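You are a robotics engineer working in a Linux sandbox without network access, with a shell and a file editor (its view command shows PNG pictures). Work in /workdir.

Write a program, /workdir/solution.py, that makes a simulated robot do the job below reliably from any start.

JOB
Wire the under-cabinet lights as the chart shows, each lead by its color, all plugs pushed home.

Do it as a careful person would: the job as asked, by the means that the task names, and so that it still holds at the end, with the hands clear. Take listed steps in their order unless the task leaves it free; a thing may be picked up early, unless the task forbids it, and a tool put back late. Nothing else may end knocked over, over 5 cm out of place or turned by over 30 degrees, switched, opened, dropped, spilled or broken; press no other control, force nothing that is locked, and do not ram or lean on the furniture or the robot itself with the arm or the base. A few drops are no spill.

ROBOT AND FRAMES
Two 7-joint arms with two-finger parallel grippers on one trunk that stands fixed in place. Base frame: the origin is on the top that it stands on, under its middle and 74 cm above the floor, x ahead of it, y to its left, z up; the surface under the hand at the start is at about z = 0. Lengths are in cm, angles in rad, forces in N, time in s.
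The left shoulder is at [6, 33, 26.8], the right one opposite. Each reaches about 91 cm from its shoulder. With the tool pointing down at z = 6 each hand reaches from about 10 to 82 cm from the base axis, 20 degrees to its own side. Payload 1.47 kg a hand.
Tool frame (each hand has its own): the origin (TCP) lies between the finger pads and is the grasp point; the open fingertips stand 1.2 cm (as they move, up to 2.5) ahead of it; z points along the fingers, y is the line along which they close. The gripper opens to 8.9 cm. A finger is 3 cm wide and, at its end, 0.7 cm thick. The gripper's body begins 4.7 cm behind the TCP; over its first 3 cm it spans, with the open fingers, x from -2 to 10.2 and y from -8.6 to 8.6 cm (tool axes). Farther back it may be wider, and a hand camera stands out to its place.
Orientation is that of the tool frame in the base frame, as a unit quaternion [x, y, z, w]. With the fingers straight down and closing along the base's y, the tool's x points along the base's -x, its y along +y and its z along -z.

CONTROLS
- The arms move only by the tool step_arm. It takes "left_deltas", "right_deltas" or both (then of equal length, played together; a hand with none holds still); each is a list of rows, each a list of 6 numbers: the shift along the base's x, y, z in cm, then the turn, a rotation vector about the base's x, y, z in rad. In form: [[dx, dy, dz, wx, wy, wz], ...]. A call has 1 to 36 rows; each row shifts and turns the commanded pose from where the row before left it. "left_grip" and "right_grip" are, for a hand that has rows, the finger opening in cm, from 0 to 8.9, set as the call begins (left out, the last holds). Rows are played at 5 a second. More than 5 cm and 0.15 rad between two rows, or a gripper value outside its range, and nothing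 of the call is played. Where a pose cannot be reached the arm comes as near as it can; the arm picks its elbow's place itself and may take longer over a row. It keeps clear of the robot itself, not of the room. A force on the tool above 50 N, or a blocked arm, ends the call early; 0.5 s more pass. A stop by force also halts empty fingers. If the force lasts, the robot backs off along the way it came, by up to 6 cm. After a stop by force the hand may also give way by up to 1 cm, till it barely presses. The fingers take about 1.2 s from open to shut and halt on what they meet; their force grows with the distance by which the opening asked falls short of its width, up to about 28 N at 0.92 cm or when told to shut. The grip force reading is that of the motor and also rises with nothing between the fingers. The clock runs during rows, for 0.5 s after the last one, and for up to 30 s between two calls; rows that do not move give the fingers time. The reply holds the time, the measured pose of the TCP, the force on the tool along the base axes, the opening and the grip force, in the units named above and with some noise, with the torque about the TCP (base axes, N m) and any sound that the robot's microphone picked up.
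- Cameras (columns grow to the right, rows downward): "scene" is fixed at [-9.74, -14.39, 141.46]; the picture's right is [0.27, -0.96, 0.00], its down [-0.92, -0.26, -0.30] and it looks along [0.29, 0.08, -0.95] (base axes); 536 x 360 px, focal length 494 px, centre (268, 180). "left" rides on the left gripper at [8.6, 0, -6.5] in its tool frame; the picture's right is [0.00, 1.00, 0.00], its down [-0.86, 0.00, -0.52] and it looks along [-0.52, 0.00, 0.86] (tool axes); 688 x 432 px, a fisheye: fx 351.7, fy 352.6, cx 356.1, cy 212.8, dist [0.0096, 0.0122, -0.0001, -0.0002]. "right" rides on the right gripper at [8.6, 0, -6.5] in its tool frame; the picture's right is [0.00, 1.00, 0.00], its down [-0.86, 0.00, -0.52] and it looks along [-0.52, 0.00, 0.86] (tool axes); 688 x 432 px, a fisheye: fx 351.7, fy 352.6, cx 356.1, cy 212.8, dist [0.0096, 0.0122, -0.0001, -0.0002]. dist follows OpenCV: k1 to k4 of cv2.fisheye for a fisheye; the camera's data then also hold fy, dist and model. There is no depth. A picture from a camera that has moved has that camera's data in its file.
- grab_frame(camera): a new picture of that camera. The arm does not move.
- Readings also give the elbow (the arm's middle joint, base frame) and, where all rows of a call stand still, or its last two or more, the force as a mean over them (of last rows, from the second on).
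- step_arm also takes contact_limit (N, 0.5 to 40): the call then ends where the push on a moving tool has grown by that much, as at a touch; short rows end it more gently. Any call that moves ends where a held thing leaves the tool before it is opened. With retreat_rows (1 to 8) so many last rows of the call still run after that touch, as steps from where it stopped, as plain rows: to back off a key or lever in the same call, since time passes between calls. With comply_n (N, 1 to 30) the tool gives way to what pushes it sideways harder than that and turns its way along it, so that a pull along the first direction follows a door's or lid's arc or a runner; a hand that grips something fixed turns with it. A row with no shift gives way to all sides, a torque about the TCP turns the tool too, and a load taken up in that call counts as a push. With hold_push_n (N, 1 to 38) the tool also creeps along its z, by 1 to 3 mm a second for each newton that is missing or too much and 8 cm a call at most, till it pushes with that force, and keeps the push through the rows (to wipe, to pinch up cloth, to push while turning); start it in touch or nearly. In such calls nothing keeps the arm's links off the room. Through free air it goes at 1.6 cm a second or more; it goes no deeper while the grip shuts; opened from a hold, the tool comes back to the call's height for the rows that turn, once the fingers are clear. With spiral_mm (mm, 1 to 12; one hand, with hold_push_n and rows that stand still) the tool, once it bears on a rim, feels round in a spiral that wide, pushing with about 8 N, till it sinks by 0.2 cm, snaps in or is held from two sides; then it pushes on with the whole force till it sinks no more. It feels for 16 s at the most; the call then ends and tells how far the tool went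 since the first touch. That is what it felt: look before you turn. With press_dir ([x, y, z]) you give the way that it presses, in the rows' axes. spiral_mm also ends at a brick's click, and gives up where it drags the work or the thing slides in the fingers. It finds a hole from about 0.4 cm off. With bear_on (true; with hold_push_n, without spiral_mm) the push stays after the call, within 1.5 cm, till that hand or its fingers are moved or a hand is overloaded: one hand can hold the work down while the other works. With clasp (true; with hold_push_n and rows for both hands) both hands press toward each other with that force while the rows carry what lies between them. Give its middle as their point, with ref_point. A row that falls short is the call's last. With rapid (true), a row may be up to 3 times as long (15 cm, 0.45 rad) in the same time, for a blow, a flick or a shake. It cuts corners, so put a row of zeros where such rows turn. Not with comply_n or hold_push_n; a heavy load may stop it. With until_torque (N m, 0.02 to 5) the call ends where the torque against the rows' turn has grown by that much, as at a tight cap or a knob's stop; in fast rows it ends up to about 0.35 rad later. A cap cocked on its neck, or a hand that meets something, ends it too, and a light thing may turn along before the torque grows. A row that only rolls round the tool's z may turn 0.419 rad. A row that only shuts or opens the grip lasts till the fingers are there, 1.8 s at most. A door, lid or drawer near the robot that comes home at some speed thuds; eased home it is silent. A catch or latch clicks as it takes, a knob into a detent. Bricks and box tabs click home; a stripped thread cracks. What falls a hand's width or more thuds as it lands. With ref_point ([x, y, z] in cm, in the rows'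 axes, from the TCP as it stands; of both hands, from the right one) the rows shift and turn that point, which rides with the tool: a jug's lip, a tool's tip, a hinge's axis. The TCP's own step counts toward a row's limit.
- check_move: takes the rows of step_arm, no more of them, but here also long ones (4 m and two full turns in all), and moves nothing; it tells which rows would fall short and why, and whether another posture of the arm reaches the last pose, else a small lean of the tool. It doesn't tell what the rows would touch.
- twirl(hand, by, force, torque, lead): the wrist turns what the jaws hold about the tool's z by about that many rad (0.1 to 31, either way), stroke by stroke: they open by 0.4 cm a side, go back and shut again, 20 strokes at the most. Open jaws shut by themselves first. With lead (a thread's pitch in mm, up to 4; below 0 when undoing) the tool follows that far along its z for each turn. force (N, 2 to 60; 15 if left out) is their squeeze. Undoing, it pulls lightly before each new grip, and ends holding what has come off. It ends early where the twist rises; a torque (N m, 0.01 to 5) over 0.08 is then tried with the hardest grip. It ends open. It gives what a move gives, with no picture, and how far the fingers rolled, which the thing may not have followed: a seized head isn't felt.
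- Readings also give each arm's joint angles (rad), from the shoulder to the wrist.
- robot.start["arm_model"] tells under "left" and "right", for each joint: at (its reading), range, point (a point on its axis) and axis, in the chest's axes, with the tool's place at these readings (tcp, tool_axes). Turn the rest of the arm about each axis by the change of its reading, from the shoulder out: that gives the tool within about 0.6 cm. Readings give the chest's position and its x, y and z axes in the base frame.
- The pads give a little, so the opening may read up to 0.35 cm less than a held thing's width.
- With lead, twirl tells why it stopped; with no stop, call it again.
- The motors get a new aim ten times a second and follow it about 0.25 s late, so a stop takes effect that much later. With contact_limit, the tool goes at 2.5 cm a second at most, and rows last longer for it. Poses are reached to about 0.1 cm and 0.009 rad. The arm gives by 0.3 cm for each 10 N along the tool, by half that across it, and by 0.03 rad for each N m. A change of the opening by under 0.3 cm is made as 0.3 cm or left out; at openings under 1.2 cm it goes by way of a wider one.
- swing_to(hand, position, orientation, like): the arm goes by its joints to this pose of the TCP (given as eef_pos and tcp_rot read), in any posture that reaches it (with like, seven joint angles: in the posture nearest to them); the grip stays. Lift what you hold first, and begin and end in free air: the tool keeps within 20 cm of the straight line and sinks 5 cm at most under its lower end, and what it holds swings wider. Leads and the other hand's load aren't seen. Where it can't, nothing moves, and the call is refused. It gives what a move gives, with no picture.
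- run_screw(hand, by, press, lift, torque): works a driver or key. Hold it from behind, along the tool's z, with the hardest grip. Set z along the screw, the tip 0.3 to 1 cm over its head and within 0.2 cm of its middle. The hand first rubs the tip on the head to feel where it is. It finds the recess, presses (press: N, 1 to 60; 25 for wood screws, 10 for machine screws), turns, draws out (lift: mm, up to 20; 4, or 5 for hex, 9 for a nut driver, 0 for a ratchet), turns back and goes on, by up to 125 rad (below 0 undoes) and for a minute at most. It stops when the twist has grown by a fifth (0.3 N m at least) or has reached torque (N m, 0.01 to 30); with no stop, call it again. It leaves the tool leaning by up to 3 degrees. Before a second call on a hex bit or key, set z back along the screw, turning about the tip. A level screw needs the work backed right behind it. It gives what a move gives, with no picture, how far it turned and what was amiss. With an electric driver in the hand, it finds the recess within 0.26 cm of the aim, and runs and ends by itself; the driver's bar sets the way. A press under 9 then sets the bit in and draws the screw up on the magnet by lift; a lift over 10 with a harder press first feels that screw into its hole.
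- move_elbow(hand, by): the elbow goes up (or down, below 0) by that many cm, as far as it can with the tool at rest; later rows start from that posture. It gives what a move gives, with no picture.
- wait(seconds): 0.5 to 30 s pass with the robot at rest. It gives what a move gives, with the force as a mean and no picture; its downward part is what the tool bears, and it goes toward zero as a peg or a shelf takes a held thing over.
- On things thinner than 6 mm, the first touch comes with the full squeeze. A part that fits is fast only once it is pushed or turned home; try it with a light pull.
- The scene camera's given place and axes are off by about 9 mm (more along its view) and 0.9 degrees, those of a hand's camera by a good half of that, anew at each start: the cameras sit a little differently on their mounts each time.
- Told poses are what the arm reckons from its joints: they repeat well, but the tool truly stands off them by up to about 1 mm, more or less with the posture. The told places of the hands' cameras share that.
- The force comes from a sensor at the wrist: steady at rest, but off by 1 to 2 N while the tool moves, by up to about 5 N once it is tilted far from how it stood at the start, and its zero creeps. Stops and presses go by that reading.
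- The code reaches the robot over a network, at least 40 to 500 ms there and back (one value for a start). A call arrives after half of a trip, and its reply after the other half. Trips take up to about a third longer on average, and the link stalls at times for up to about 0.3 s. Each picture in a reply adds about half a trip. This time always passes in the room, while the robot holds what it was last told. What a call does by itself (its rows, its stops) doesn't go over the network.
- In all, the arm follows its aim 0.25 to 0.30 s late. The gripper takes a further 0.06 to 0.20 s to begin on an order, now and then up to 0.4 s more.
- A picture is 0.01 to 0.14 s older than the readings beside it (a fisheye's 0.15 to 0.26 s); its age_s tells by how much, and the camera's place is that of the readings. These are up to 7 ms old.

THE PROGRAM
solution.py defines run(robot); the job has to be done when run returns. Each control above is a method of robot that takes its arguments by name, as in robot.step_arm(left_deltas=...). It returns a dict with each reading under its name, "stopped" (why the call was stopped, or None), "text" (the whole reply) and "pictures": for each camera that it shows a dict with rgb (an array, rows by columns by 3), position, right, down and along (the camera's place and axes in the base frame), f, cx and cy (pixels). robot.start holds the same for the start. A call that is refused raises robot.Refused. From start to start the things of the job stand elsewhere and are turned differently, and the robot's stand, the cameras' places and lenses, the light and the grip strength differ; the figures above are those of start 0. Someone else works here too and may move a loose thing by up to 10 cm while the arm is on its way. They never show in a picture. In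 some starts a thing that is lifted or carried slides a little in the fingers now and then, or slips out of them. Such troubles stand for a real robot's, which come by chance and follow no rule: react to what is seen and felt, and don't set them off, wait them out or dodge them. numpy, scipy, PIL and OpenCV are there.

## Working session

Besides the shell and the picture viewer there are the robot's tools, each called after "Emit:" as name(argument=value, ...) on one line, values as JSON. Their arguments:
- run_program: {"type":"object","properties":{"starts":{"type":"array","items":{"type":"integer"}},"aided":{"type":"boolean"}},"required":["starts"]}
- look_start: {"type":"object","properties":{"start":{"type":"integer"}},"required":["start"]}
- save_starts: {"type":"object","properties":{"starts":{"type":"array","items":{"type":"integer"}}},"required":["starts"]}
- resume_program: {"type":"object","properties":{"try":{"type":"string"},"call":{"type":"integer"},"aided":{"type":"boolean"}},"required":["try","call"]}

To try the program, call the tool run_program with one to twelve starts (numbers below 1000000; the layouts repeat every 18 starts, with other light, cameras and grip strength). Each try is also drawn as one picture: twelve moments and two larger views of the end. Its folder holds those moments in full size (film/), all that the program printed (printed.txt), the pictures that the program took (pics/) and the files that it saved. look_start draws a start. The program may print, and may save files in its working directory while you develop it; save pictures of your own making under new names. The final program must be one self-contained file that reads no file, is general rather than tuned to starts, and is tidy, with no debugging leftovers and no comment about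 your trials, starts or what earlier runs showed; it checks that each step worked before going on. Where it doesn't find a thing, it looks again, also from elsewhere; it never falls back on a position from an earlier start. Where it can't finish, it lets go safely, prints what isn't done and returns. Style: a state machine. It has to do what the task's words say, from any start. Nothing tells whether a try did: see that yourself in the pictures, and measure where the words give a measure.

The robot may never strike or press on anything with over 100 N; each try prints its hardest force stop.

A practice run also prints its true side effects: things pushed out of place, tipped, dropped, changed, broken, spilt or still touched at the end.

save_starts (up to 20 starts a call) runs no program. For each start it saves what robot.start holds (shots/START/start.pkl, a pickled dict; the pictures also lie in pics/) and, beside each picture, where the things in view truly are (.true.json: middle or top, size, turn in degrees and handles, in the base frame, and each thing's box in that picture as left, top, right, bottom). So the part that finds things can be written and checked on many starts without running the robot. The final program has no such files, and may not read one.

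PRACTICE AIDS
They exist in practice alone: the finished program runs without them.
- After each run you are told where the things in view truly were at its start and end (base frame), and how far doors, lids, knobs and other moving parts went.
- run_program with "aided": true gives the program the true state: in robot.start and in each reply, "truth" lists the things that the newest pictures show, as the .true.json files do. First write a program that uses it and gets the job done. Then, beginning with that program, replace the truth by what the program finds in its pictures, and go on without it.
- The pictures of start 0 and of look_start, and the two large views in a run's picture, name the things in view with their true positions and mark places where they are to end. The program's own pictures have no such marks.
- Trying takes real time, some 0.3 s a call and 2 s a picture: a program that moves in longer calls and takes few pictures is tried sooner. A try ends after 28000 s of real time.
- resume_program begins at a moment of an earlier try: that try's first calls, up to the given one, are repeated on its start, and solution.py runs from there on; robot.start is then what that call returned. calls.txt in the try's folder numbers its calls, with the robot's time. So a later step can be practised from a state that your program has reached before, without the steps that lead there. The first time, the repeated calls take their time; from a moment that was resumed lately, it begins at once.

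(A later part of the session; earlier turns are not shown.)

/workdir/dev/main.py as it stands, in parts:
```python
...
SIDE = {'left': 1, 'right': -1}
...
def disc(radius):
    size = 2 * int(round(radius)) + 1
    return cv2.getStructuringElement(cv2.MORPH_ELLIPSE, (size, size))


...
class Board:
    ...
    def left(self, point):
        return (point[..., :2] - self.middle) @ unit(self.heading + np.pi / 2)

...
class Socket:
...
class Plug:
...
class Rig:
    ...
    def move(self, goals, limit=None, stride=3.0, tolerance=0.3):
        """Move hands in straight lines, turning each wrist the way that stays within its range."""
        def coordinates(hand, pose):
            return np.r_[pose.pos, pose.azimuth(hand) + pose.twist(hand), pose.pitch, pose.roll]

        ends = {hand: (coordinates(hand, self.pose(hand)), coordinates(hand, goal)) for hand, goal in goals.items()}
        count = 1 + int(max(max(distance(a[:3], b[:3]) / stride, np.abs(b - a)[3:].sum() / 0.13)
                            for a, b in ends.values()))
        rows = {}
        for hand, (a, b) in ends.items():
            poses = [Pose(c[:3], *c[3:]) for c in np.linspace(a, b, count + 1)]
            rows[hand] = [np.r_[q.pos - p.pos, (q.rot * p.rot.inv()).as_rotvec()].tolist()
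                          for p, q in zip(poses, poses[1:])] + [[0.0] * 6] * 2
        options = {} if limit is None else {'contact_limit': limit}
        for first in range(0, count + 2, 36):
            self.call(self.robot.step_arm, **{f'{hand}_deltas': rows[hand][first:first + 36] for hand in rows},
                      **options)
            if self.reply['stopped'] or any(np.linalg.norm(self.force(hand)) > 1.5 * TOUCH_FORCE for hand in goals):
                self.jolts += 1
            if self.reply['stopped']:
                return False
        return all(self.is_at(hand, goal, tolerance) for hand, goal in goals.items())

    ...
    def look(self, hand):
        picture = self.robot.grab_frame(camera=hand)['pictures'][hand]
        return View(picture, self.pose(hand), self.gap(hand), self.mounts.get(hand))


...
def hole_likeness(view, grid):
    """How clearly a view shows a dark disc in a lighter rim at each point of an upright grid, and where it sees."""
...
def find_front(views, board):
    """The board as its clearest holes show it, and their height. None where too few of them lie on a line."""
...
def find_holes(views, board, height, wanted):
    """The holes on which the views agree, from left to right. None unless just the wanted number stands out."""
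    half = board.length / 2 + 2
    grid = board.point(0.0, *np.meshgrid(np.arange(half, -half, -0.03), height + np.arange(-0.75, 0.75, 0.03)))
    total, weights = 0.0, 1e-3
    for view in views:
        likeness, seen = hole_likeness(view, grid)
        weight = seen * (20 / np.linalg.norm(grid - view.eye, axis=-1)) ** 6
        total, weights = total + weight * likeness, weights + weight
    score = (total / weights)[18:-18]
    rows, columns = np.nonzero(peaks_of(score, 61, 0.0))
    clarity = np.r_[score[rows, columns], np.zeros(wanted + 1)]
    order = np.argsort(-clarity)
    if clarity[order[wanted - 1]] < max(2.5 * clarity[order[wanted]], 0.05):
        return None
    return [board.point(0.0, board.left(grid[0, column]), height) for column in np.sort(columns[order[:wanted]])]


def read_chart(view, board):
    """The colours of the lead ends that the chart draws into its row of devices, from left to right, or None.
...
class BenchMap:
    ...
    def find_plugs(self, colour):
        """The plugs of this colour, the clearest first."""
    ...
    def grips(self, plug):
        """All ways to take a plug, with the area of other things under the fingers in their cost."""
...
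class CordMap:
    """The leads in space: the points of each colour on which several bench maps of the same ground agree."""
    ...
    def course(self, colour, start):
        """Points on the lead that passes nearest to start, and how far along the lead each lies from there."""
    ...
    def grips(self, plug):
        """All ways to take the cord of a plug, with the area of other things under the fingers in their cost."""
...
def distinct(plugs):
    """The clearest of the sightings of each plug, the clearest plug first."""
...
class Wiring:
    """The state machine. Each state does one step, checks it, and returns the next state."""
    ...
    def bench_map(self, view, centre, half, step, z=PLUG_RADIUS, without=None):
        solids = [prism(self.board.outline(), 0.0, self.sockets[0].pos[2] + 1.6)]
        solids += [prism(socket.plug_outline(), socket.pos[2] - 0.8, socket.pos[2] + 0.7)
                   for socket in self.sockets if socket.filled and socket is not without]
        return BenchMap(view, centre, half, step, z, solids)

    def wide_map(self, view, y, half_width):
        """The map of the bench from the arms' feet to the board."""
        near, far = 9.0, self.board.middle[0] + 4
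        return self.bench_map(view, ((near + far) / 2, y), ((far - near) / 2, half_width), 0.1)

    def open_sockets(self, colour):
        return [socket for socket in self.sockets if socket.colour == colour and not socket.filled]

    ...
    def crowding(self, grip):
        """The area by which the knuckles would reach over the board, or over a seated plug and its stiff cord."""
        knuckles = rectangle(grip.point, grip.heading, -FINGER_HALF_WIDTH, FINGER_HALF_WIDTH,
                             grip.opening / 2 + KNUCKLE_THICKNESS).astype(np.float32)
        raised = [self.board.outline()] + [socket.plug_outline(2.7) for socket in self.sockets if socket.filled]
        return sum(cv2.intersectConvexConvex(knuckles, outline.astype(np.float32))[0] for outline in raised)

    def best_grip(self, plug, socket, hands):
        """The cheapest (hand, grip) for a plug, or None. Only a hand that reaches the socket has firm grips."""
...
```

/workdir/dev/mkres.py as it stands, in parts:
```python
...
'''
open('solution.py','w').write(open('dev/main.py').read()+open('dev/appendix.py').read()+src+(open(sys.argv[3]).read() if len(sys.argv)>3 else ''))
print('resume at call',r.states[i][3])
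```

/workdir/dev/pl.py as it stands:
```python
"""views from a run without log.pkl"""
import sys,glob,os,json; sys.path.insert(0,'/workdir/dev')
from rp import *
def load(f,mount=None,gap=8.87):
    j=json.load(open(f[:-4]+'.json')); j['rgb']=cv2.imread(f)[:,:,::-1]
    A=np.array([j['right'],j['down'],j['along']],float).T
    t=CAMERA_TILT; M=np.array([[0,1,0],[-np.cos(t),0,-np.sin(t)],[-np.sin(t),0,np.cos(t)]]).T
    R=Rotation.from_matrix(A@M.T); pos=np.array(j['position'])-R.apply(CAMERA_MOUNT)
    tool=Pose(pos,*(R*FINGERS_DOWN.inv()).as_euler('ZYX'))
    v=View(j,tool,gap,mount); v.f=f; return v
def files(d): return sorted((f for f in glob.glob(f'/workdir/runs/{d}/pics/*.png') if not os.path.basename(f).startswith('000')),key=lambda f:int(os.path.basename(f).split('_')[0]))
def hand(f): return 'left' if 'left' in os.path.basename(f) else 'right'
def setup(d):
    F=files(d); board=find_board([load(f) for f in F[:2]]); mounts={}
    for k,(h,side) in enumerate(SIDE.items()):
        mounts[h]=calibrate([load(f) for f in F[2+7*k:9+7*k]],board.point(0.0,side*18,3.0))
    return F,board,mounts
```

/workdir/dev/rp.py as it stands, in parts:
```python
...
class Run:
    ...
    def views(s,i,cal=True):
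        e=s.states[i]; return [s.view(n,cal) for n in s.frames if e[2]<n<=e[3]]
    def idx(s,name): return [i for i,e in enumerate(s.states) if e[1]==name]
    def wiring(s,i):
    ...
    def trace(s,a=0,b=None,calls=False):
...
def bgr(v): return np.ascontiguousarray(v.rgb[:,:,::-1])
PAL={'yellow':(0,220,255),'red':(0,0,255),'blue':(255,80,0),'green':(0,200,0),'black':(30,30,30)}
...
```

View /workdir/runs/025_start307/film.png

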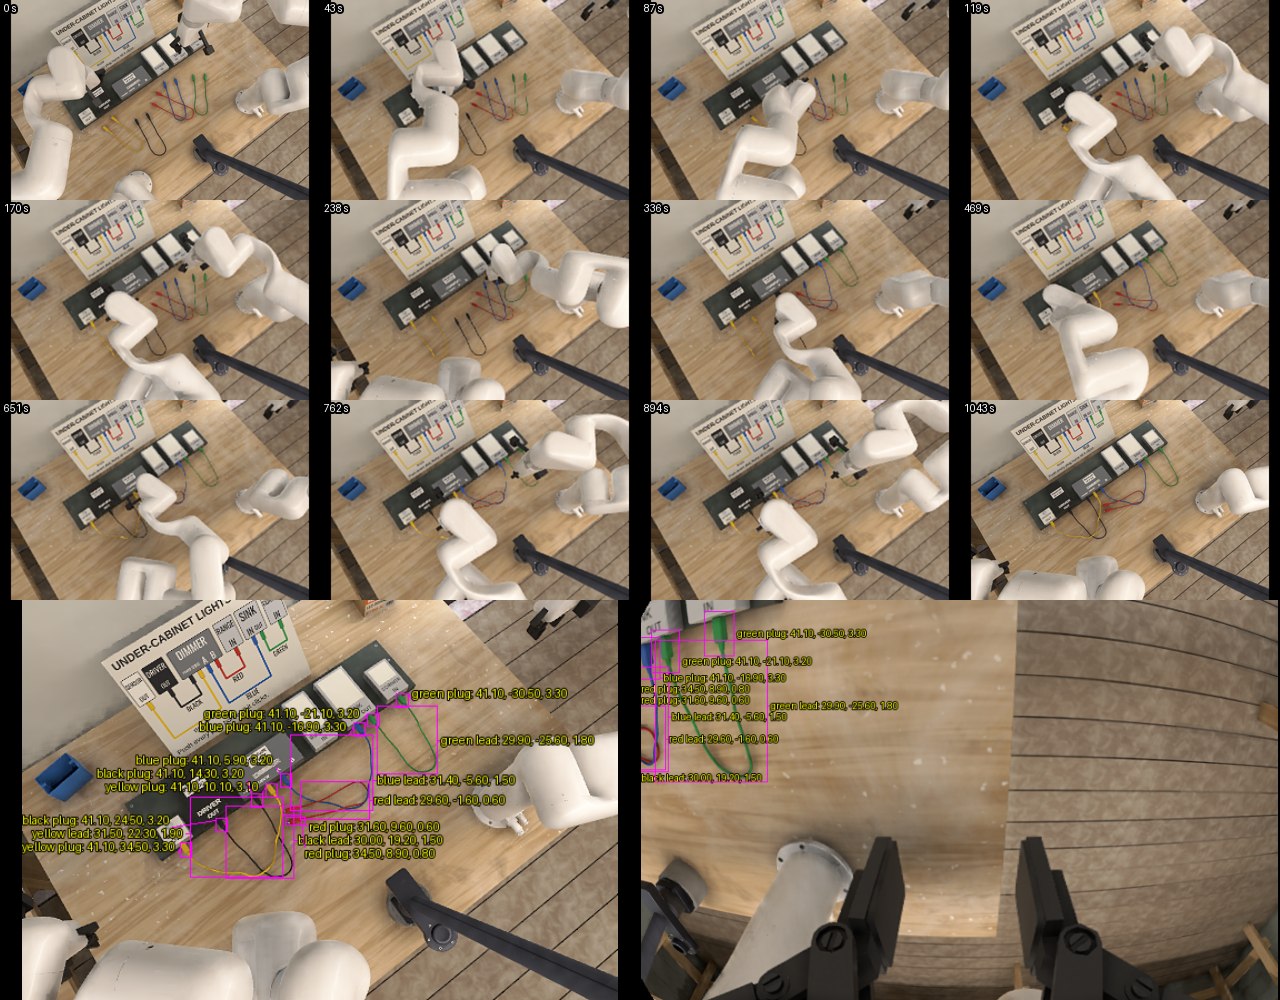

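```bash
cd /workdir; python - <<'EOF'
import pickle,numpy as np
np.set_printoptions(precision=2,suppress=True,linewidth=200)
R=pickle.load(open('/tmp/fuse.pkl','rb'))
for d,x in sorted(R,key=lambda t:t[1][3]['d6b3'][0])[:9]:
    print(d,x[0],round(x[1],2),round(x[2],2),{k:(round(float(v[0]),3),round(float(v[1]),3)) for k,v in x[3].items()})
G=[(d,x) for d,x in R if d[:3]>='013']
print(len(G))
for k in R[0][1][3]:
    a=np.array([x[3][k][:2] for d,x in G]); e=np.array([x[3][k][2] for d,x in G])
    print(k,'10th',np.sort(a[:,0])[:4],'11th',np.sort(a[:,1])[-3:],'ratio',np.sort(a[:,0]/(a[:,1]+1e-6))[:4],'sd',e.std(0).round(3).tolist(),'max',np.abs(e).max())
print(np.percentile([x[1]%5 for d,x in G],[0,10,50,90,100]),np.percentile([x[2] for d,x in G],[0,10,50,90,100]))
EOF
awk '{print $1,$2,$4}' runs/025_start307/calls.txt | tail -n +55 | tr '\n' ';' | sed 's/step_arm/s/g;s/grab_frame/G/g' | cut -c1-6000; ls runs/025_start307/pics | grep png | wc -l
```

```text
009_start3 24 41.91 3.55 {'old': (0.016, 0.014), 'd3b2': (0.028, 0.021), 'd4b3': (0.029, 0.021), 'd6b3': (0.034, 0.03), 'c+d4b3': (0.032, 0.03)}
009_start0 24 42.52 3.11 {'old': (0.016, 0.016), 'd3b2': (0.033, 0.022), 'd4b3': (0.036, 0.022), 'd6b3': (0.048, 0.027), 'c+d4b3': (0.053, 0.032)}
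021_start224 8 42.48 3.2 {'old': (0.139, 0.025), 'd3b2': (0.123, 0.031), 'd4b3': (0.097, 0.031), 'd6b3': (0.143, 0.036), 'c+d4b3': (0.119, 0.038)}
020_start213 8 42.61 3.2 {'old': (0.113, 0.016), 'd3b2': (0.167, 0.028), 'd4b3': (0.14, 0.03), 'd6b3': (0.205, 0.036), 'c+d4b3': (0.164, 0.038)}
014_start33 8 42.41 3.3 {'old': (0.092, 0.029), 'd3b2': (0.174, 0.032), 'd4b3': (0.146, 0.032), 'd6b3': (0.21, 0.039), 'c+d4b3': (0.172, 0.036)}
023_start234 8 42.46 3.32 {'old': (0.122, 0.034), 'd3b2': (0.189, 0.043), 'd4b3': (0.16, 0.041), 'd6b3': (0.224, 0.046), 'c+d4b3': (0.182, 0.041)}
023_start241 8 42.41 3.22 {'old': (0.068, 0.02), 'd3b2': (0.179, 0.029), 'd4b3': (0.156, 0.032), 'd6b3': (0.229, 0.044), 'c+d4b3': (0.184, 0.042)}
019_start33 8 42.43 3.28 {'old': (0.223, 0.031), 'd3b2': (0.213, 0.033), 'd4b3': (0.176, 0.032), 'd6b3': (0.235, 0.035), 'c+d4b3': (0.195, 0.045)}
024_start244 8 37.5 3.24 {'old': (0.107, 0.019), 'd3b2': (0.191, 0.027), 'd4b3': (0.168, 0.027), 'd6b3': (0.238, 0.033), 'c+d4b3': (0.194, 0.041)}
80
old 10th [0.02 0.06 0.07 0.07] 11th [0.05 0.05 0.05] ratio [1.33 3.05 3.05 3.21] sd [0.078, 0.062, 0.056, 0.057, 0.055, 0.05, 0.047, 0.043, 0.045, 0.068] max 0.2497712864874515
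d3b2 10th [0.12 0.17 0.17 0.18] 11th [0.05 0.05 0.06] ratio [3.96 4.4  4.62 4.96] sd [0.079, 0.059, 0.053, 0.051, 0.045, 0.041, 0.044, 0.043, 0.046, 0.07] max 0.2757198586950764
d4b3 10th [0.1  0.14 0.15 0.16] 11th [0.05 0.05 0.05] ratio [3.1  3.9  3.98 4.15] sd [0.079, 0.059, 0.052, 0.05, 0.045, 0.042, 0.043, 0.045, 0.046, 0.069] max 0.2757198586950764
d6b3 10th [0.14 0.2  0.21 0.22] 11th [0.06 0.06 0.07] ratio [3.93 4.45 4.65 4.82] sd [0.08, 0.058, 0.051, 0.047, 0.043, 0.041, 0.044, 0.044, 0.046, 0.069] max 0.2757198586950764
c+d4b3 10th [0.12 0.16 0.17 0.18] 11th [0.07 0.07 0.07] ratio [3.1  3.39 3.62 3.97] sd [0.079, 0.059, 0.053, 0.05, 0.045, 0.042, 0.042, 0.045, 0.046, 0.069] max 0.2757198586950764
[2.34 2.4  2.44 2.51 2.61] [3.14 3.18 3.22 3.29 3.32]
55 119.2 G;56 119.8 G;57 126.0 s;58 126.3 G;59 129.5 s;60 132.7 s;61 135.9 s;62 138.5 s;63 141.9 s;64 144.9 s;65 145.2 G;66 148.0 s;67 150.1 s;68 156.3 s;69 158.6 s;70 160.9 s;71 163.2 s;72 165.8 s;73 169.9 s;74 170.3 G;75 170.8 G;76 176.9 s;77 177.3 G;78 180.7 s;79 183.9 s;80 185.3 s;81 188.6 s;82 191.2 s;83 194.7 s;84 198.4 s;85 198.8 G;86 201.6 s;87 203.8 s;88 205.4 s;89 211.3 s;90 213.5 s;91 215.9 s;92 218.2 s;93 220.8 s;94 224.7 s;95 225.1 G;96 225.7 G;97 231.5 s;98 231.9 G;99 234.9 s;100 238.2 s;101 241.5 s;102 243.9 s;103 247.3 s;104 251.2 s;105 251.7 G;106 254.3 s;107 256.4 s;108 262.0 s;109 264.3 s;110 266.6 s;111 268.9 s;112 271.4 s;113 275.4 s;114 275.8 G;115 276.3 G;116 282.0 s;117 282.4 G;118 285.4 s;119 288.9 s;120 292.2 s;121 294.8 s;122 298.3 s;123 303.1 s;124 303.5 G;125 306.2 s;126 308.4 s;127 309.9 s;128 315.9 s;129 318.3 s;130 320.6 s;131 322.9 s;132 325.5 s;133 329.4 s;134 329.7 G;135 330.3 G;136 335.8 s;137 336.1 G;138 338.9 s;139 342.1 s;140 345.5 s;141 347.7 s;142 351.1 s;143 355.9 s;144 356.3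 G;145 358.9 s;146 361.1 s;147 366.3 s;148 368.4 s;149 370.8 s;150 373.0 s;151 375.6 s;152 379.7 s;153 380.1 G;154 380.7 G;155 386.2 s;156 386.6 G;157 389.6 s;158 392.8 s;159 396.1 s;160 398.7 s;161 402.2 s;162 409.6 s;163 410.0 G;164 412.8 s;165 415.0 s;166 420.3 s;167 422.6 s;168 424.8 s;169 427.2 s;170 429.8 s;171 433.9 s;172 434.3 G;173 434.9 G;174 440.1 s;175 440.5 G;176 443.3 s;177 446.5 s;178 449.8 s;179 452.1 s;180 455.6 s;181 459.2 s;182 459.6 G;183 462.2 s;184 464.3 s;185 469.4 s;186 471.5 s;187 473.9 s;188 476.3 s;189 478.9 s;190 483.0 s;191 483.4 G;192 484.1 G;193 489.1 s;194 489.6 G;195 492.4 s;196 495.6 s;197 498.9 s;198 501.3 s;199 504.7 s;200 510.3 s;201 510.7 G;202 513.4 s;203 515.6 s;204 520.5 s;205 522.9 s;206 525.1 s;207 527.4 s;208 530.0 s;209 534.1 s;210 534.5 G;211 535.0 G;212 537.7 s;213 538.0 G;214 538.7 G;215 540.8 s;216 541.2 G;217 541.8 G;218 544.7 s;219 545.0 G;220 545.7 G;221 548.6 s;222 548.9 G;223 549.6 G;224 556.2 s;225 556.7 G;226 559.4 s;227 562.8 s;228 564.4 s;229 567.1 s;230 569.4 s;231 571.7 s;232 574.1 s;233 577.3 s;234 581.8 s;235 582.2 G;236 582.8 G;237 585.9 s;238 586.3 G;239 586.9 G;240 589.8 s;241 590.2 G;242 590.8 G;243 593.7 s;244 594.0 G;245 594.7 G;246 601.3 s;247 601.7 G;248 604.7 s;249 608.1 s;250 611.0 s;251 613.3 s;252 615.5 s;253 617.9 s;254 621.1 s;255 625.5 s;256 625.8 G;257 626.4 G;258 629.1 s;259 629.5 G;260 630.0 G;261 633.0 s;262 633.4 G;263 634.0 G;264 637.0 s;265 637.3 G;266 637.9 G;267 644.6 s;268 644.9 G;269 647.7 s;270 651.2 s;271 653.9 s;272 656.2 s;273 658.6 s;274 660.9 s;275 664.1 s;276 668.3 s;277 668.8 G;278 669.3 G;279 671.9 s;280 672.4 G;281 672.9 G;282 675.8 s;283 676.2 G;284 676.8 G;285 679.8 s;286 680.2 G;287 680.8 G;288 687.6 s;289 687.9 G;290 692.4 s;291 692.8 G;292 693.4 G;293 696.4 s;294 696.8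 G;295 697.4 G;296 700.3 s;297 700.7 G;298 701.3 G;299 708.0 s;300 708.4 G;301 711.2 s;302 714.4 s;303 717.3 s;304 719.6 s;305 721.8 s;306 723.9 s;307 727.1 s;308 731.1 s;309 731.5 G;310 732.0 G;311 734.1 s;312 734.5 G;313 735.1 G;314 738.1 s;315 738.5 G;316 739.0 G;317 742.0 s;318 742.3 G;319 742.9 G;320 749.7 s;321 750.2 G;322 754.4 s;323 754.9 G;324 755.4 G;325 758.4 s;326 758.7 G;327 759.3 G;328 762.2 s;329 762.6 G;330 763.1 G;331 769.9 s;332 770.3 G;333 773.3 s;334 777.7 s;335 780.8 s;336 782.9 s;337 785.2 s;338 787.6 s;339 790.8 s;340 795.4 s;341 795.8 G;342 796.6 G;343 799.6 s;344 800.0 G;345 800.5 G;346 803.5 s;347 803.9 G;348 804.6 G;349 807.6 s;350 807.9 G;351 808.5 G;352 815.2 s;353 815.6 G;354 818.7 s;355 821.9 s;356 824.7 s;357 827.0 s;358 829.3 s;359 831.7 s;360 834.9 s;361 839.3 s;362 839.7 G;363 840.2 G;364 842.9 s;365 843.4 G;366 844.0 G;367 846.9 s;368 847.3 G;369 847.8 G;370 850.8 s;371 851.2 G;372 851.8 G;373 858.3 s;374 858.7 G;375 861.7 s;376 865.1 s;377 867.9 s;378 870.2 s;379 872.5 s;380 874.8 s;381 878.1 s;382 882.2 s;383 882.6 G;384 883.2 G;385 885.8 s;386 886.2 G;387 886.9 G;388 889.8 s;389 890.2 G;390 890.8 G;391 893.8 s;392 894.2 G;393 894.8 G;394 901.7 s;395 902.1 G;396 905.1 s;397 908.6 s;398 911.4 s;399 913.7 s;400 916.0 s;401 918.3 s;402 921.6 s;403 925.3 s;404 925.7 G;405 926.2 G;406 928.4 s;407 928.8 G;408 929.4 G;409 932.4 s;410 932.8 G;411 933.3 G;412 936.2 s;413 936.6 G;414 937.2 G;415 944.1 s;416 944.5 G;417 947.3 s;418 950.4 s;419 953.2 s;420 955.5 s;421 957.7 s;422 960.1 s;423 963.3 s;424 967.8 s;425 968.2 G;426 968.8 G;427 972.0 s;428 972.4 G;429 973.0 G;430 975.9 s;431 976.5 G;432 977.0 G;433 980.0 s;434 980.4 G;435 981.0 G;436 988.1 s;437 988.5 G;438 991.5 s;439 994.8 s;440 997.9 s;441 1000.3 s;442 1002.5 s;443 1004.9 s;444 1008.1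 s;445 1012.4 s;446 1012.8 G;447 1013.4 G;448 1018.4 s;449 1018.7 G;450 1021.6 s;451 1024.8 s;452 1028.1 s;453 1030.2 s;454 1032.5 s;455 1034.9 s;456 1038.5 s;457 1043.2 s;
169
```

```bash
cd /workdir; python - <<'EOF'
s=open('dev/main.py').read()
a="""        likeness, seen = hole_likeness(view, grid)
        weight = seen"""
b="""        likeness, seen = hole_likeness(view, grid)
        likeness = cv2.GaussianBlur(cv2.dilate(likeness, disc(6)), (0, 0), 3)     # the views differ by a millimetre or two
        weight = seen"""
assert s.count(a)==1
s=s.replace(a,b.replace("     # the views differ by a millimetre or two","    # the views differ by a millimetre"))
a="max(2.5 * clarity[order[wanted]], 0.05)"
assert s.count(a)==1
s=s.replace(a,"max(2.0 * clarity[order[wanted]], 0.08)")
open('dev/main.py','w').write(s)
EOF
cat >> dev/pl.py <<'EOF'
class Plain:
    "a run without log: frames by call number, and a Wiring object after locate_sockets"
    def __init__(s,d):
        s.F,board,s.mounts=setup(d)
        s.n=[int(l.split()[0]) for l in open(f'/workdir/runs/{d}/calls.txt') if 'grab_frame' in l]
        assert len(s.n)==len(s.F),(len(s.n),len(s.F))
        V=[load(f,s.mounts[hand(f)]) for f in s.F[16:25]]
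        col=read_chart(V[0],board); fr=find_front(V[1:],board)
        w=s.w=Wiring.__new__(Wiring); w.board=fr[0]; w.failures=[]; w.loose={}; w.misses=0; w.rounds=0
        w.sockets=[Socket(h,w.board.heading,c) for h,c in zip(find_holes(V[1:],*fr,10),col)]
    def view(s,n,gap=4.5):
        f=s.F[s.n.index(n)]; v=load(f,s.mounts[hand(f)],gap); v.hand=hand(f); return v
EOF
cat > /tmp/c.py <<'EOF'
import sys; sys.path.insert(0,'/workdir/dev')
from pl import *
P=Plain('025_start307'); w=P.w
pickle.dump(P,open('/tmp/P307.pkl','wb'))
cv2.imwrite('/tmp/m.png',np.vstack([np.hstack([bgr(P.view(n)) for n in ns]) for ns in ((56,55),(210,211),(225,247),(268,449))]))
EOF
python /tmp/c.py
```

```text
(no output)
```

View /tmp/m.png

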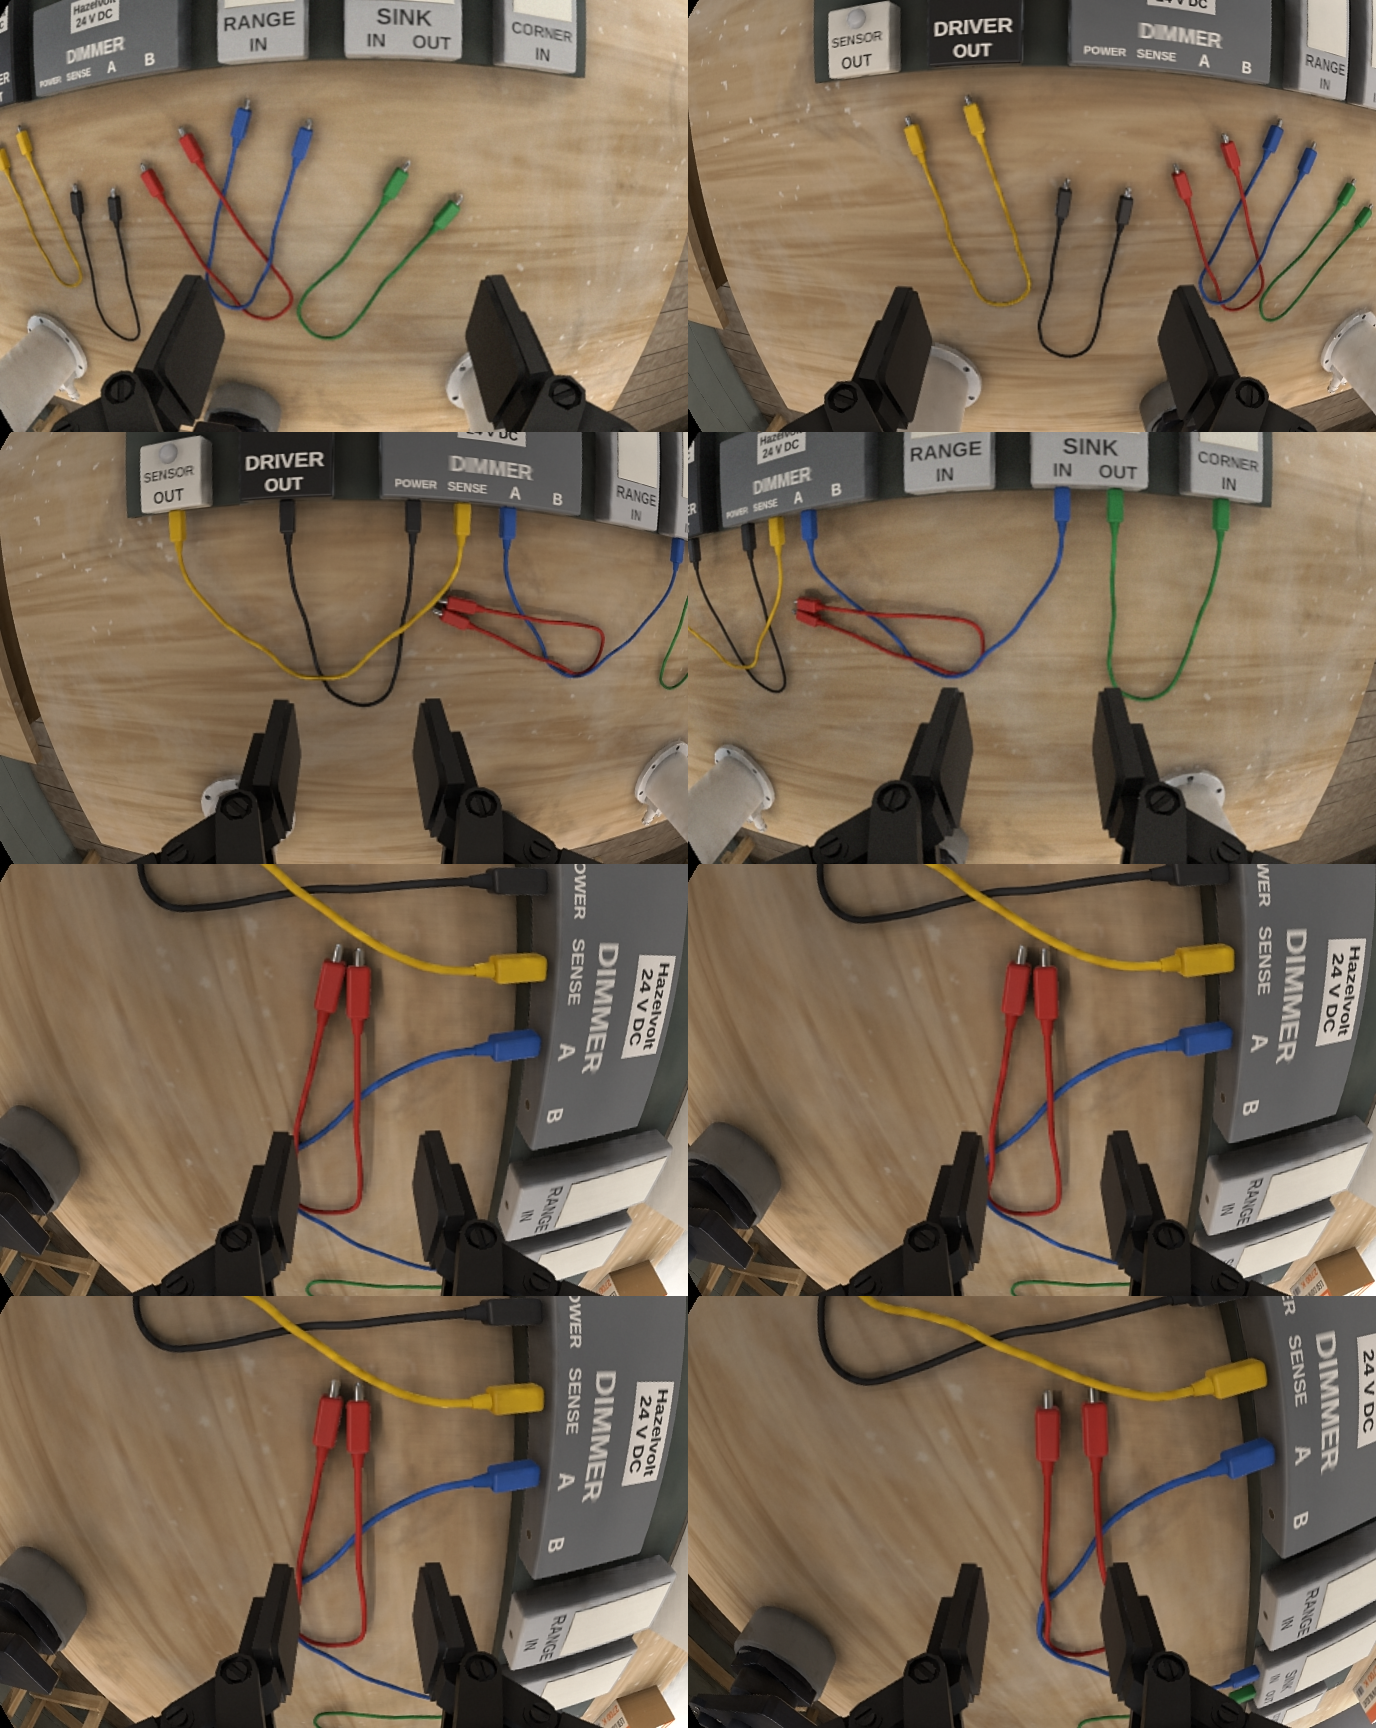

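```bash
cd /workdir; cat > /tmp/c.py <<'EOF'
import sys; sys.path.insert(0,'/workdir/dev')
from pl import *
P=pickle.load(open('/tmp/P307.pkl','rb')); w=P.w
for s in w.sockets: s.filled=s.colour!='red'
def survey(ns):
    maps=[w.wide_map(P.view(n),P.view(n).eye[1],42) for n in ns]
    plugs=distinct(p for b in maps for p in b.find_plugs('red'))[:2]
    w.loose=dict(zip(w.open_sockets('red'),sorted(plugs,key=lambda p:-w.board.left(p.centre))))
    for s,p in w.loose.items():
        o=w.best_grip(p,s,SIDE); print('  plug',p.centre,round(p.heading,2),round(p.score,2),o[0],o[1].kind,o[1].along,round(o[1].z,2),round(o[1].cost,2))
def close(n):
    v=P.view(n); p0=list(w.loose.values())[0]
    for p in w.bench_map(v,p0.centre,(12,12),0.06).find_plugs('red'):
        print('  close',p.centre,round(p.heading,2),round(p.score,2),[(g.along,round(g.z,1),round(g.cost,1)) for g in p.map.grips(p)])
def cords(ns):
    c=CordMap([w.wide_map(P.view(n),w.board.middle[1],w.board.length/2+17) for n in ns])
    for s,p in w.loose.items():
        q=Plug('red',p.centre,0,0,c); pts,L=c.course('red',p.centre); print('  course',len(pts),L.max())
        G=sorted(c.grips(q),key=lambda g:g.cost)[:5]
        for g in G: print('     ',g.point,round(g.heading,2),round(g.along,1),round(g.z,2),round(g.cost,2),round(g.slack,1),round(w.crowding(g),2))
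        o=w.best_grip(q,s,SIDE); print('   best',o and (o[0],o[1].point,o[1].cost))
survey((210,211)); survey((213,214)); cords((216,217,219,220,222,223)); close(225)
survey((235,236)); cords((238,239,241,242,244,245)); close(247)
survey((425,426)); cords((428,429,431,432,434,435)); close(437); survey((446,447)); close(449)
EOF
python /tmp/c.py
```

```text
  plug [31.8   9.58] 1.22 0.95 left body 1.8 3.05 6.23
  plug [32.7   8.84] 1.4 0.97 right body -2.0 2.7 6.71
  plug [31.8   9.54] 1.22 0.97 left body 1.8 3.05 6.3
  plug [32.8   8.73] 1.4 1.01 right body -2.0 2.7 5.27
  course 536 17.350141955455047
      [29.3   4.05] 1.16 -6.1 2.7 2.3 11.3 0.0
      [29.08  3.52] 1.16 -6.5 2.7 2.33 10.8 0.0
      [28.88  3.08] 1.15 -6.9 2.7 2.34 10.5 0.0
      [32.02  2.41] 1.2 -7.2 2.7 8.62 10.1 0.0
      [32.25  3.09] 1.53 -6.6 2.7 8.94 10.7 0.0
   best ('left', array([29.3 ,  4.05]), np.float64(2.3372634144525293))
  course 536 17.337996796721818
      [29.3   4.05] 1.16 -6.1 2.7 2.3 11.3 0.0
      [29.08  3.52] 1.16 -6.5 2.7 2.33 10.8 0.0
      [28.88  3.08] 1.15 -6.9 2.7 2.34 10.5 0.0
      [31.79  1.91] 1.21 -7.1 2.7 7.97 10.2 0.0
      [31.84  1.94] 1.25 -6.9 2.7 8.14 10.4 0.0
   best ('right', array([29.3 ,  4.05]), np.float64(2.339905416601159))
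  close [32.94  8.7 ] 1.4 1.09 [(-0.6, 2.7, np.float64(17.9)), (-0.6, 2.7, np.float64(14.3)), (-1.0, 2.7, np.float64(11.5)), (-1.4, 2.7, np.float64(8.9)), (-0.3, 2.7, np.float64(16.2)), (-0.7, 3.0, np.float64(11.5)), (-2.0, 2.7, np.float64(6.0)), (0.4, 2.7, np.float64(20.7)), (1.2, 2.7, np.float64(23.6)), (2.0, 2.7, np.float64(23.0)), (-1.8, 3.0, np.float64(6.5)), (1.8, 3.0, np.float64(11.4))]
  plug [32.8   8.86] 1.37 0.97 left body -2.0 2.7 6.69
  course 544 17.41579419783689
      [29.59  4.72] 1.19 -5.5 2.7 2.28 11.9 0.0
      [29.35  4.15] 1.16 -6.2 2.7 2.31 11.3 0.0
      [28.94  3.2 ] 1.14 -6.9 2.7 2.35 10.5 0.0
      [31.78  1.91] 1.24 -7.1 2.7 8.44 10.3 0.0
      [31.86  2.17] 1.26 -6.6 2.7 8.5 10.8 0.0
   best ('left', array([29.59,  4.72]), np.float64(2.310297386018294))
  close [32.98  8.74] 1.4 1.08 [(-0.6, 2.7, np.float64(18.4)), (-0.6, 2.7, np.float64(14.8)), (-1.0, 2.7, np.float64(12.1)), (-1.4, 2.7, np.float64(9.3)), (-0.3, 2.7, np.float64(16.7)), (-0.7, 3.0, np.float64(11.4)), (-2.0, 2.7, np.float64(5.8)), (0.4, 2.7, np.float64(22.8)), (1.2, 2.7, np.float64(26.2)), (2.0, 2.7, np.float64(24.8)), (-1.8, 3.0, np.float64(6.5)), (1.8, 3.0, np.float64(11.0))]
  plug [31.3   9.44] 1.22 1.2 left body -2.0 2.7 3.76
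  plug [33.3   8.94] 1.31 1.12 right body -2.0 2.7 4.13
  course 562 17.423938454761526
      [29.12  3.73] 1.14 -6.3 2.7 2.31 11.1 0.0
      [28.79  2.99] 1.14 -6.9 2.7 2.35 10.5 0.0
      [28.57  2.5 ] 1.16 -7.4 2.7 2.37 10.0 0.0
      [32.07  2.72] 1.29 -7.3 2.7 8.01 10.1 0.0
      [32.13  2.86] 1.35 -7.3 2.7 8.57 10.2 0.0
   best ('left', array([29.12,  3.73]), np.float64(2.346185285054544))
  course 562 18.26817636890249
      [29.85  5.46] 1.2 -5.5 2.7 2.28 12.8 0.0
      [29.57  4.8 ] 1.18 -6.1 2.7 2.31 12.1 0.0
      [29.12  3.73] 1.14 -7.1 2.7 2.36 11.1 0.0
      [28.79  2.99] 1.14 -7.8 2.7 2.39 10.5 0.0
      [28.57  2.5 ] 1.16 -8.2 2.7 2.41 10.0 0.0
   best ('right', array([29.85,  5.46]), np.float64(2.3159454852168833))
  close [33.4   8.72] 1.34 1.23 [(-0.6, 2.7, np.float64(8.2)), (-0.6, 2.7, np.float64(5.3)), (-1.0, 2.7, np.float64(3.8)), (-1.4, 2.7, np.float64(2.5)), (-0.3, 2.7, np.float64(7.0)), (-0.7, 3.0, np.float64(3.6)), (-2.0, 2.7, np.float64(1.9)), (0.4, 2.7, np.float64(12.4)), (1.2, 2.7, np.float64(18.2)), (2.0, 2.7, np.float64(20.4)), (-1.8, 3.0, np.float64(2.4)), (1.8, 3.0, np.float64(4.5))]
  close [31.36  9.32] 1.19 1.18 [(-0.6, 2.7, np.float64(7.6)), (-0.6, 2.7, np.float64(5.0)), (-1.0, 2.7, np.float64(3.5)), (-1.4, 2.7, np.float64(2.2)), (-0.3, 2.7, np.float64(6.6)), (-0.7, 3.0, np.float64(3.4)), (-2.0, 2.7, np.float64(1.7)), (0.4, 2.7, np.float64(9.9)), (1.2, 2.7, np.float64(11.4)), (2.0, 2.7, np.float64(15.2)), (-1.8, 3.0, np.float64(2.2)), (1.8, 3.0, np.float64(5.1))]
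  plug [31.2   9.57] 1.19 1.2 left firm -1.4 2.7 0.44
  plug [33.6   9.07] 1.28 1.19 right firm -1.4 2.7 0.93
  close [31.38  9.39] 1.19 1.27 [(-0.6, 2.7, np.float64(2.3)), (-0.6, 2.7, np.float64(0.9)), (-1.0, 2.7, np.float64(0.4)), (-1.4, 2.7, np.float64(0.4)), (-0.3, 2.7, np.float64(1.5)), (-0.7, 3.0, np.float64(0.6)), (-2.0, 2.7, np.float64(1.2)), (0.4, 2.7, np.float64(3.8)), (1.2, 2.7, np.float64(4.6)), (2.0, 2.7, np.float64(9.9)), (-1.8, 3.0, np.float64(1.5)), (1.8, 3.0, np.float64(1.8))]
  close [33.78  8.79] 1.28 1.22 [(-0.6, 2.7, np.float64(2.6)), (-0.6, 2.7, np.float64(1.2)), (-1.0, 2.7, np.float64(0.7)), (-1.4, 2.7, np.float64(0.5)), (-0.3, 2.7, np.float64(1.8)), (-0.7, 3.0, np.float64(0.6)), (-2.0, 2.7, np.float64(1.2)), (0.4, 2.7, np.float64(6.5)), (1.2, 2.7, np.float64(12.9)), (2.0, 2.7, np.float64(14.9)), (-1.8, 3.0, np.float64(1.5)), (1.8, 3.0, np.float64(1.8))]
```

```bash
cd /workdir; cat > /tmp/d.py <<'EOF'
import sys; sys.path.insert(0,'/workdir/dev')
from pl import *
P=pickle.load(open('/tmp/P307.pkl','rb')); w=P.w
for s in w.sockets: s.filled=s.colour!='red'
class R: popped=False
w.rig=R()
frames=iter([n for n in P.n if n>=210])
w.overview=lambda k:[P.view(next(frames)),P.view(next(frames))]
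w.reach=lambda *a:None
w.look_from=lambda *a:P.view(next(frames))
st=w.survey
for i in range(4):
    n=st.__name__; st=st(); print(n,'->',st.__name__,w.hand,w.grip)
    if st.__name__=='grasp': break
for n in (225,247,268,289,300,321,332,353,374,395,416,437,449): print(n,P.view(n).hand,P.view(n).tool)
EOF
python /tmp/d.py; cat runs/025_start307/pics/000_left.json; echo; ls runs/025_start307/pics | grep png | sed -n 55,80p | tr '\n' ' '; cat runs/025_start307/printed.txt
```

```text
survey -> survey left Grip(kind='body', point=array([32.42, 11.27]), heading=np.float64(1.2189969389957471), along=1.8, opening=1.8, z=3.05, cost=np.float64(6.229949592672093), slack=30.0, flip=0.0)
survey -> map_cords right Grip(kind='body', point=array([32.46,  6.76]), heading=np.float64(1.3989969389957473), along=-2.0, opening=1.8, z=2.7, cost=np.float64(5.268017742108265), slack=30.0, flip=0.0)
map_cords -> grasp left Grip(kind='cord', point=array([29.3 ,  4.05]), heading=1.159665925853983, along=np.float64(-6.091684138358833), opening=1.8, z=2.7, cost=np.float64(2.3372634144525293), slack=np.float64(11.258457817096215), flip=0.0)
225 left Pose(pos=array([32.21,  4.95, 11.42]), heading=np.float64(1.4278180658731094), pitch=np.float64(-0.004187453717624079), roll=np.float64(-0.002640068575177401))
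247 left Pose(pos=array([32.06,  5.03, 11.28]), heading=np.float64(1.3683078881644946), pitch=np.float64(0.00035479978113950317), roll=np.float64(-0.0016839425638334182))
268 left Pose(pos=array([32.2 ,  5.16, 11.48]), heading=np.float64(1.3995536053583848), pitch=np.float64(-0.00018319323546056587), roll=np.float64(-0.004378574953436631))
289 left Pose(pos=array([32.5 ,  6.88, 11.2 ]), heading=np.float64(1.366300751324602), pitch=np.float64(0.0011660741854377932), roll=np.float64(0.003611307979963896))
300 left Pose(pos=array([32.36,  5.05, 10.09]), heading=np.float64(1.3738570171978708), pitch=np.float64(0.0013252774211318652), roll=np.float64(-0.0006738510313831769))
321 left Pose(pos=array([31.28,  7.81, 11.39]), heading=np.float64(1.2220188821434932), pitch=np.float64(0.0035431782215957774), roll=np.float64(0.0001377664616338814))
332 left Pose(pos=array([32.38,  4.93, 11.45]), heading=np.float64(1.3918373260356582), pitch=np.float64(0.0017113450249817141), roll=np.float64(-0.004279007982386451))
353 left Pose(pos=array([32.47,  6.84, 11.29]), heading=np.float64(1.3986223306311243), pitch=np.float64(0.004384776085810449), roll=np.float64(-0.005376946340397315))
374 left Pose(pos=array([29.6 ,  5.83, 11.38]), heading=np.float64(1.1918371338747247), pitch=np.float64(-0.0020453545018050967), roll=np.float64(-0.004479744671714414))
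395 left Pose(pos=array([29.84,  5.79, 11.3 ]), heading=np.float64(1.191132304368669), pitch=np.float64(-0.002672310683198731), roll=np.float64(-0.005809380836017453))
416 left Pose(pos=array([29.77,  6.1 , 10.41]), heading=np.float64(1.1862263303136324), pitch=np.float64(0.0018831083134540627), roll=np.float64(-0.002699412704390114))
437 left Pose(pos=array([30.53,  7.62, 11.27]), heading=np.float64(1.2207537304164442), pitch=np.float64(0.003787343444855651), roll=np.float64(-0.0012982114090169805))
449 left Pose(pos=array([29.89,  6.17, 10.46]), heading=np.float64(1.193946622551391), pitch=np.float64(0.00014093333750775372), roll=np.float64(0.0010817740176256585))
{"position": [37.81, 24.66, 31.69], "right": [0.0009, 1.0, 0.0015], "down": [0.8567, -0.0016, 0.5159], "along": [0.5159, 0.0008, -0.8566], "f": 351.7, "cx": 356.1, "cy": 212.8, "fy": 352.6, "dist": [0.0096, 0.0122, -0.0001, -0.0002], "model": "fisheye", "age_s": 0.163}
213_left.png 221_left.png 231_left.png 232_right.png 234_left.png 242_left.png 252_left.png 253_right.png 255_left.png 256_right.png 258_left.png 259_right.png 261_left.png 262_right.png 264_left.png 265_right.png 268_left.png 278_left.png 279_right.png 282_left.png 283_right.png 285_left.png 286_right.png 288_left.png 289_right.png 291_left.png Not done: red in socket 6, red in socket 7; the plugs that are left could not be found or taken.
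```

```bash
cd /workdir; cat dev/main_v025.py dev/appendix.py > solution.py
```

```text
(no output)
```

Emit:
run_program(starts=[307], aided=true)

```text
start 307: the program ran to its end; ended at 957 s after 376 calls; force stops 0; side effects: none; picture: runs/026_start307/film.png
truly, at the start (base frame, cm): yellow lead middle [26.1, 24.9, 0.3]; yellow plug middle [36.2, 30.9, 0.6], turned -74.0 degrees; yellow plug middle [37.9, 25.2, 0.6], turned -74.0 degrees; black lead middle [18.4, 15.4, 0.3]; black plug middle [30.1, 17.0, 0.6], turned -97.0 degrees; black plug middle [29.3, 11.1, 0.6], turned -97.0 degrees; red lead middle [23.6, -2.7, 0.4]; red plug middle [32.0, 5.3, 0.6], turned -64.0 degrees; red plug middle [35.3, 0.2, 0.7], turned -62.0 degrees; blue lead middle [25.6, -3.9, 0.4]; blue plug middle [37.3, -5.0, 0.6], turned -109.0 degrees; blue plug middle [35.3, -10.6, 0.6], turned -110.0 degrees; green lead middle [20.7, -14.9, 0.3]; green plug middle [31.6, -18.9, 0.6], turned -119.0 degrees; green plug middle [28.5, -23.9, 0.6], turned -127.0 degrees; wiring chart middle [71.6, 3.7, 13.3], turned -90.0 degrees
truly, at the end (base frame, cm): yellow lead middle [31.5, 22.4, 1.9]; yellow plug middle [41.1, 34.5, 3.2], turned -90.0 degrees; yellow plug middle [41.1, 10.1, 3.2], turned -91.0 degrees; black lead middle [30.0, 19.1, 1.4]; black plug middle [41.1, 24.5, 3.2], turned -90.0 degrees; black plug middle [41.1, 14.3, 3.2], turned -90.0 degrees; red lead middle [31.1, -4.2, 1.8]; red plug middle [41.1, -8.0, 3.3], turned -90.0 degrees; red plug middle [41.1, 1.7, 3.2], turned -90.0 degrees; blue lead middle [31.3, -5.6, 1.5]; blue plug middle [41.1, 5.9, 3.2], turned -90.0 degrees; blue plug middle [41.1, -16.9, 3.2],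 turned -90.0 degrees; green lead middle [29.9, -25.6, 1.6]; green plug middle [41.1, -21.1, 3.2], turned -90.0 degrees; green plug middle [41.1, -30.5, 3.2], turned -90.0 degrees; bumper holder middle [17.0, 87.2, 0.8], turned 0.0 degrees
All 10 plugs are home.
..... SagcP SagcP SagcP SagcP SagcP SagcP SagcP SagcP S SMgLD SagcP SagcP S IRRRRRRRRR I.
```

```bash
cd /workdir; cp dev/main.py solution.py; cat > /tmp/d.py <<'EOF'
import sys; sys.path.insert(0,'/workdir/dev')
from pl import *
P=pickle.load(open('/tmp/P307.pkl','rb'))
r=Run('026_start307'); i=r.idx('map_cords')[0]; w=r.wiring(i-1)
print('offline',{h:m.round(3).tolist() for h,m in P.mounts.items()},P.w.board); print('real   ',{h:m.round(3).tolist() for h,m in r.mounts.items()},w.board)
r.trace(i-2,i+5)
def rep(views,tag):
    c=CordMap([w.wide_map(v,w.board.middle[1],w.board.length/2+17) for v in views])
    for cen in ([31.8,9.55],[32.8,8.75]):
        q=Plug('red',np.array(cen),0,0,c); pts,L=c.course('red',q.centre)
        G=sorted(c.grips(q),key=lambda g:g.cost)
        print(tag,len(c.points['red']),len(pts),L.max().round(1),len(G),[(round(float(g.along),1),round(float(g.cost),1)) for g in G[:4]])
rep(r.views(i),'026')
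P.mounts=r.mounts
for ns in ((216,217,219,220,222,223),(238,239,241,242,244,245),(259,260,262,263,265,266),(428,429,431,432,434,435)): rep([P.view(n) for n in ns],'025 real mounts')
EOF
python /tmp/d.py
```

```text
offline {'left': [-0.148, -0.403, -1.234, -0.009, 0.01, 0.003], 'right': [0.445, 0.253, -0.481, 0.005, 0.003, 0.003]} Board(middle=array([42.5 ,  2.06]), heading=-0.0009383928080692883, length=76.77533721923828)
real    {'left': [-0.165, -0.413, -1.372, -0.009, 0.011, 0.002], 'right': [0.469, 0.29, -0.493, 0.006, 0.002, 0.004]} Board(middle=array([42.46,  2.07]), heading=0.0029093408809268695, length=76.78076934814453)
45 survey [210-213] survey 
46 survey [213-216] map_cords 
47 map_cords [216-226] grasp 
48 grasp [226-230] pull_clear 
49 pull_clear [230-231] put_down 
50 put_down [231-238] survey 
51 survey [238-241] approach left red [30.1   6.01] h1.11 sc1.23 ->y1.7 firm -0.6 z2.70 c0.03
026 1895 547 17.4 9 [(-6.0, 2.3), (-6.1, 2.3), (-6.6, 2.3), (-7.0, 2.4)]
026 1895 547 17.2 13 [(-5.8, 2.3), (-6.0, 2.3), (-6.5, 2.3), (-6.8, 2.4)]
025 real mounts 1858 538 17.3 8 [(-5.6, 2.3), (-5.9, 2.3), (-6.4, 2.3), (-6.6, 2.3)]
025 real mounts 1858 538 17.2 12 [(-5.8, 2.3), (-6.3, 2.3), (-6.5, 2.3), (-7.0, 2.3)]
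025 real mounts 1867 539 17.4 10 [(-5.6, 2.3), (-6.3, 2.3), (-6.6, 2.3), (-7.1, 2.4)]
025 real mounts 1867 539 17.4 15 [(-5.6, 2.3), (-6.3, 2.3), (-6.6, 2.3), (-7.1, 2.4)]
025 real mounts 1721 357 6.2 0 []
025 real mounts 1721 357 5.4 0 []
025 real mounts 1917 567 17.5 11 [(-5.8, 2.3), (-6.4, 2.3), (-7.0, 2.3), (-7.3, 7.8)]
025 real mounts 1917 567 17.5 14 [(-5.8, 2.3), (-6.5, 2.3), (-7.0, 2.3), (-7.5, 7.3)]
```

```bash
cd /workdir; cat > /tmp/d.py <<'EOF'
import sys; sys.path.insert(0,'/workdir/dev')
from pl import *
P=pickle.load(open('/tmp/P307.pkl','rb'))
r=Run('026_start307'); i=r.idx('map_cords')[0]; w=r.wiring(i-1)
P.mounts=r.mounts
ims=[]
sets=[]
n=P.n
for k in range(len(n)-6):
    q=n[k:k+7]
    if n[k]>=216 and q[1]-q[0]==1 and q[2]-q[0]==3 and q[4]-q[0]==6 and q[5]-q[0]==7 and q[6]-q[5]==2 and n[k+7:k+8]!=[q[6]+1]: sets.append(q[:6])
for ns in sets:
    c=CordMap([w.wide_map(P.view(k),w.board.middle[1],w.board.length/2+17) for k in ns])
    im=np.full((300,450,3),200,np.uint8)
    for col,pts in c.points.items():
        for x,y,z in pts: cv2.circle(im,(int((16-y)*15),int((42-x)*15)),1,PAL[col] if col!='red' else (0,int(min(z*60,255)),255),-1)
    pts,L=c.course('red',np.array([32.8,8.75]))
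    cv2.putText(im,f'{ns[0]} {L.max():.1f}',(5,20),0,.6,(0,0,0),2); ims.append(im); print(ns[0],L.max())
ims+=[ims[0]*0]*(-len(ims)%3)
cv2.imwrite('/tmp/m.png',np.vstack([np.hstack(ims[k:k+3]) for k in range(0,len(ims),3)]))
EOF
python /tmp/d.py
```

```text
216 17.181617400431463
238 17.372981055310888
259 5.423976530130047
280 17.292137067793846
291 5.325382165477133
312 17.280482156893935
323 17.336978802592526
344 17.839185541177205
365 17.45282021187592
386 17.96599437029719
407 17.807429577274657
428 17.503529322165964
```

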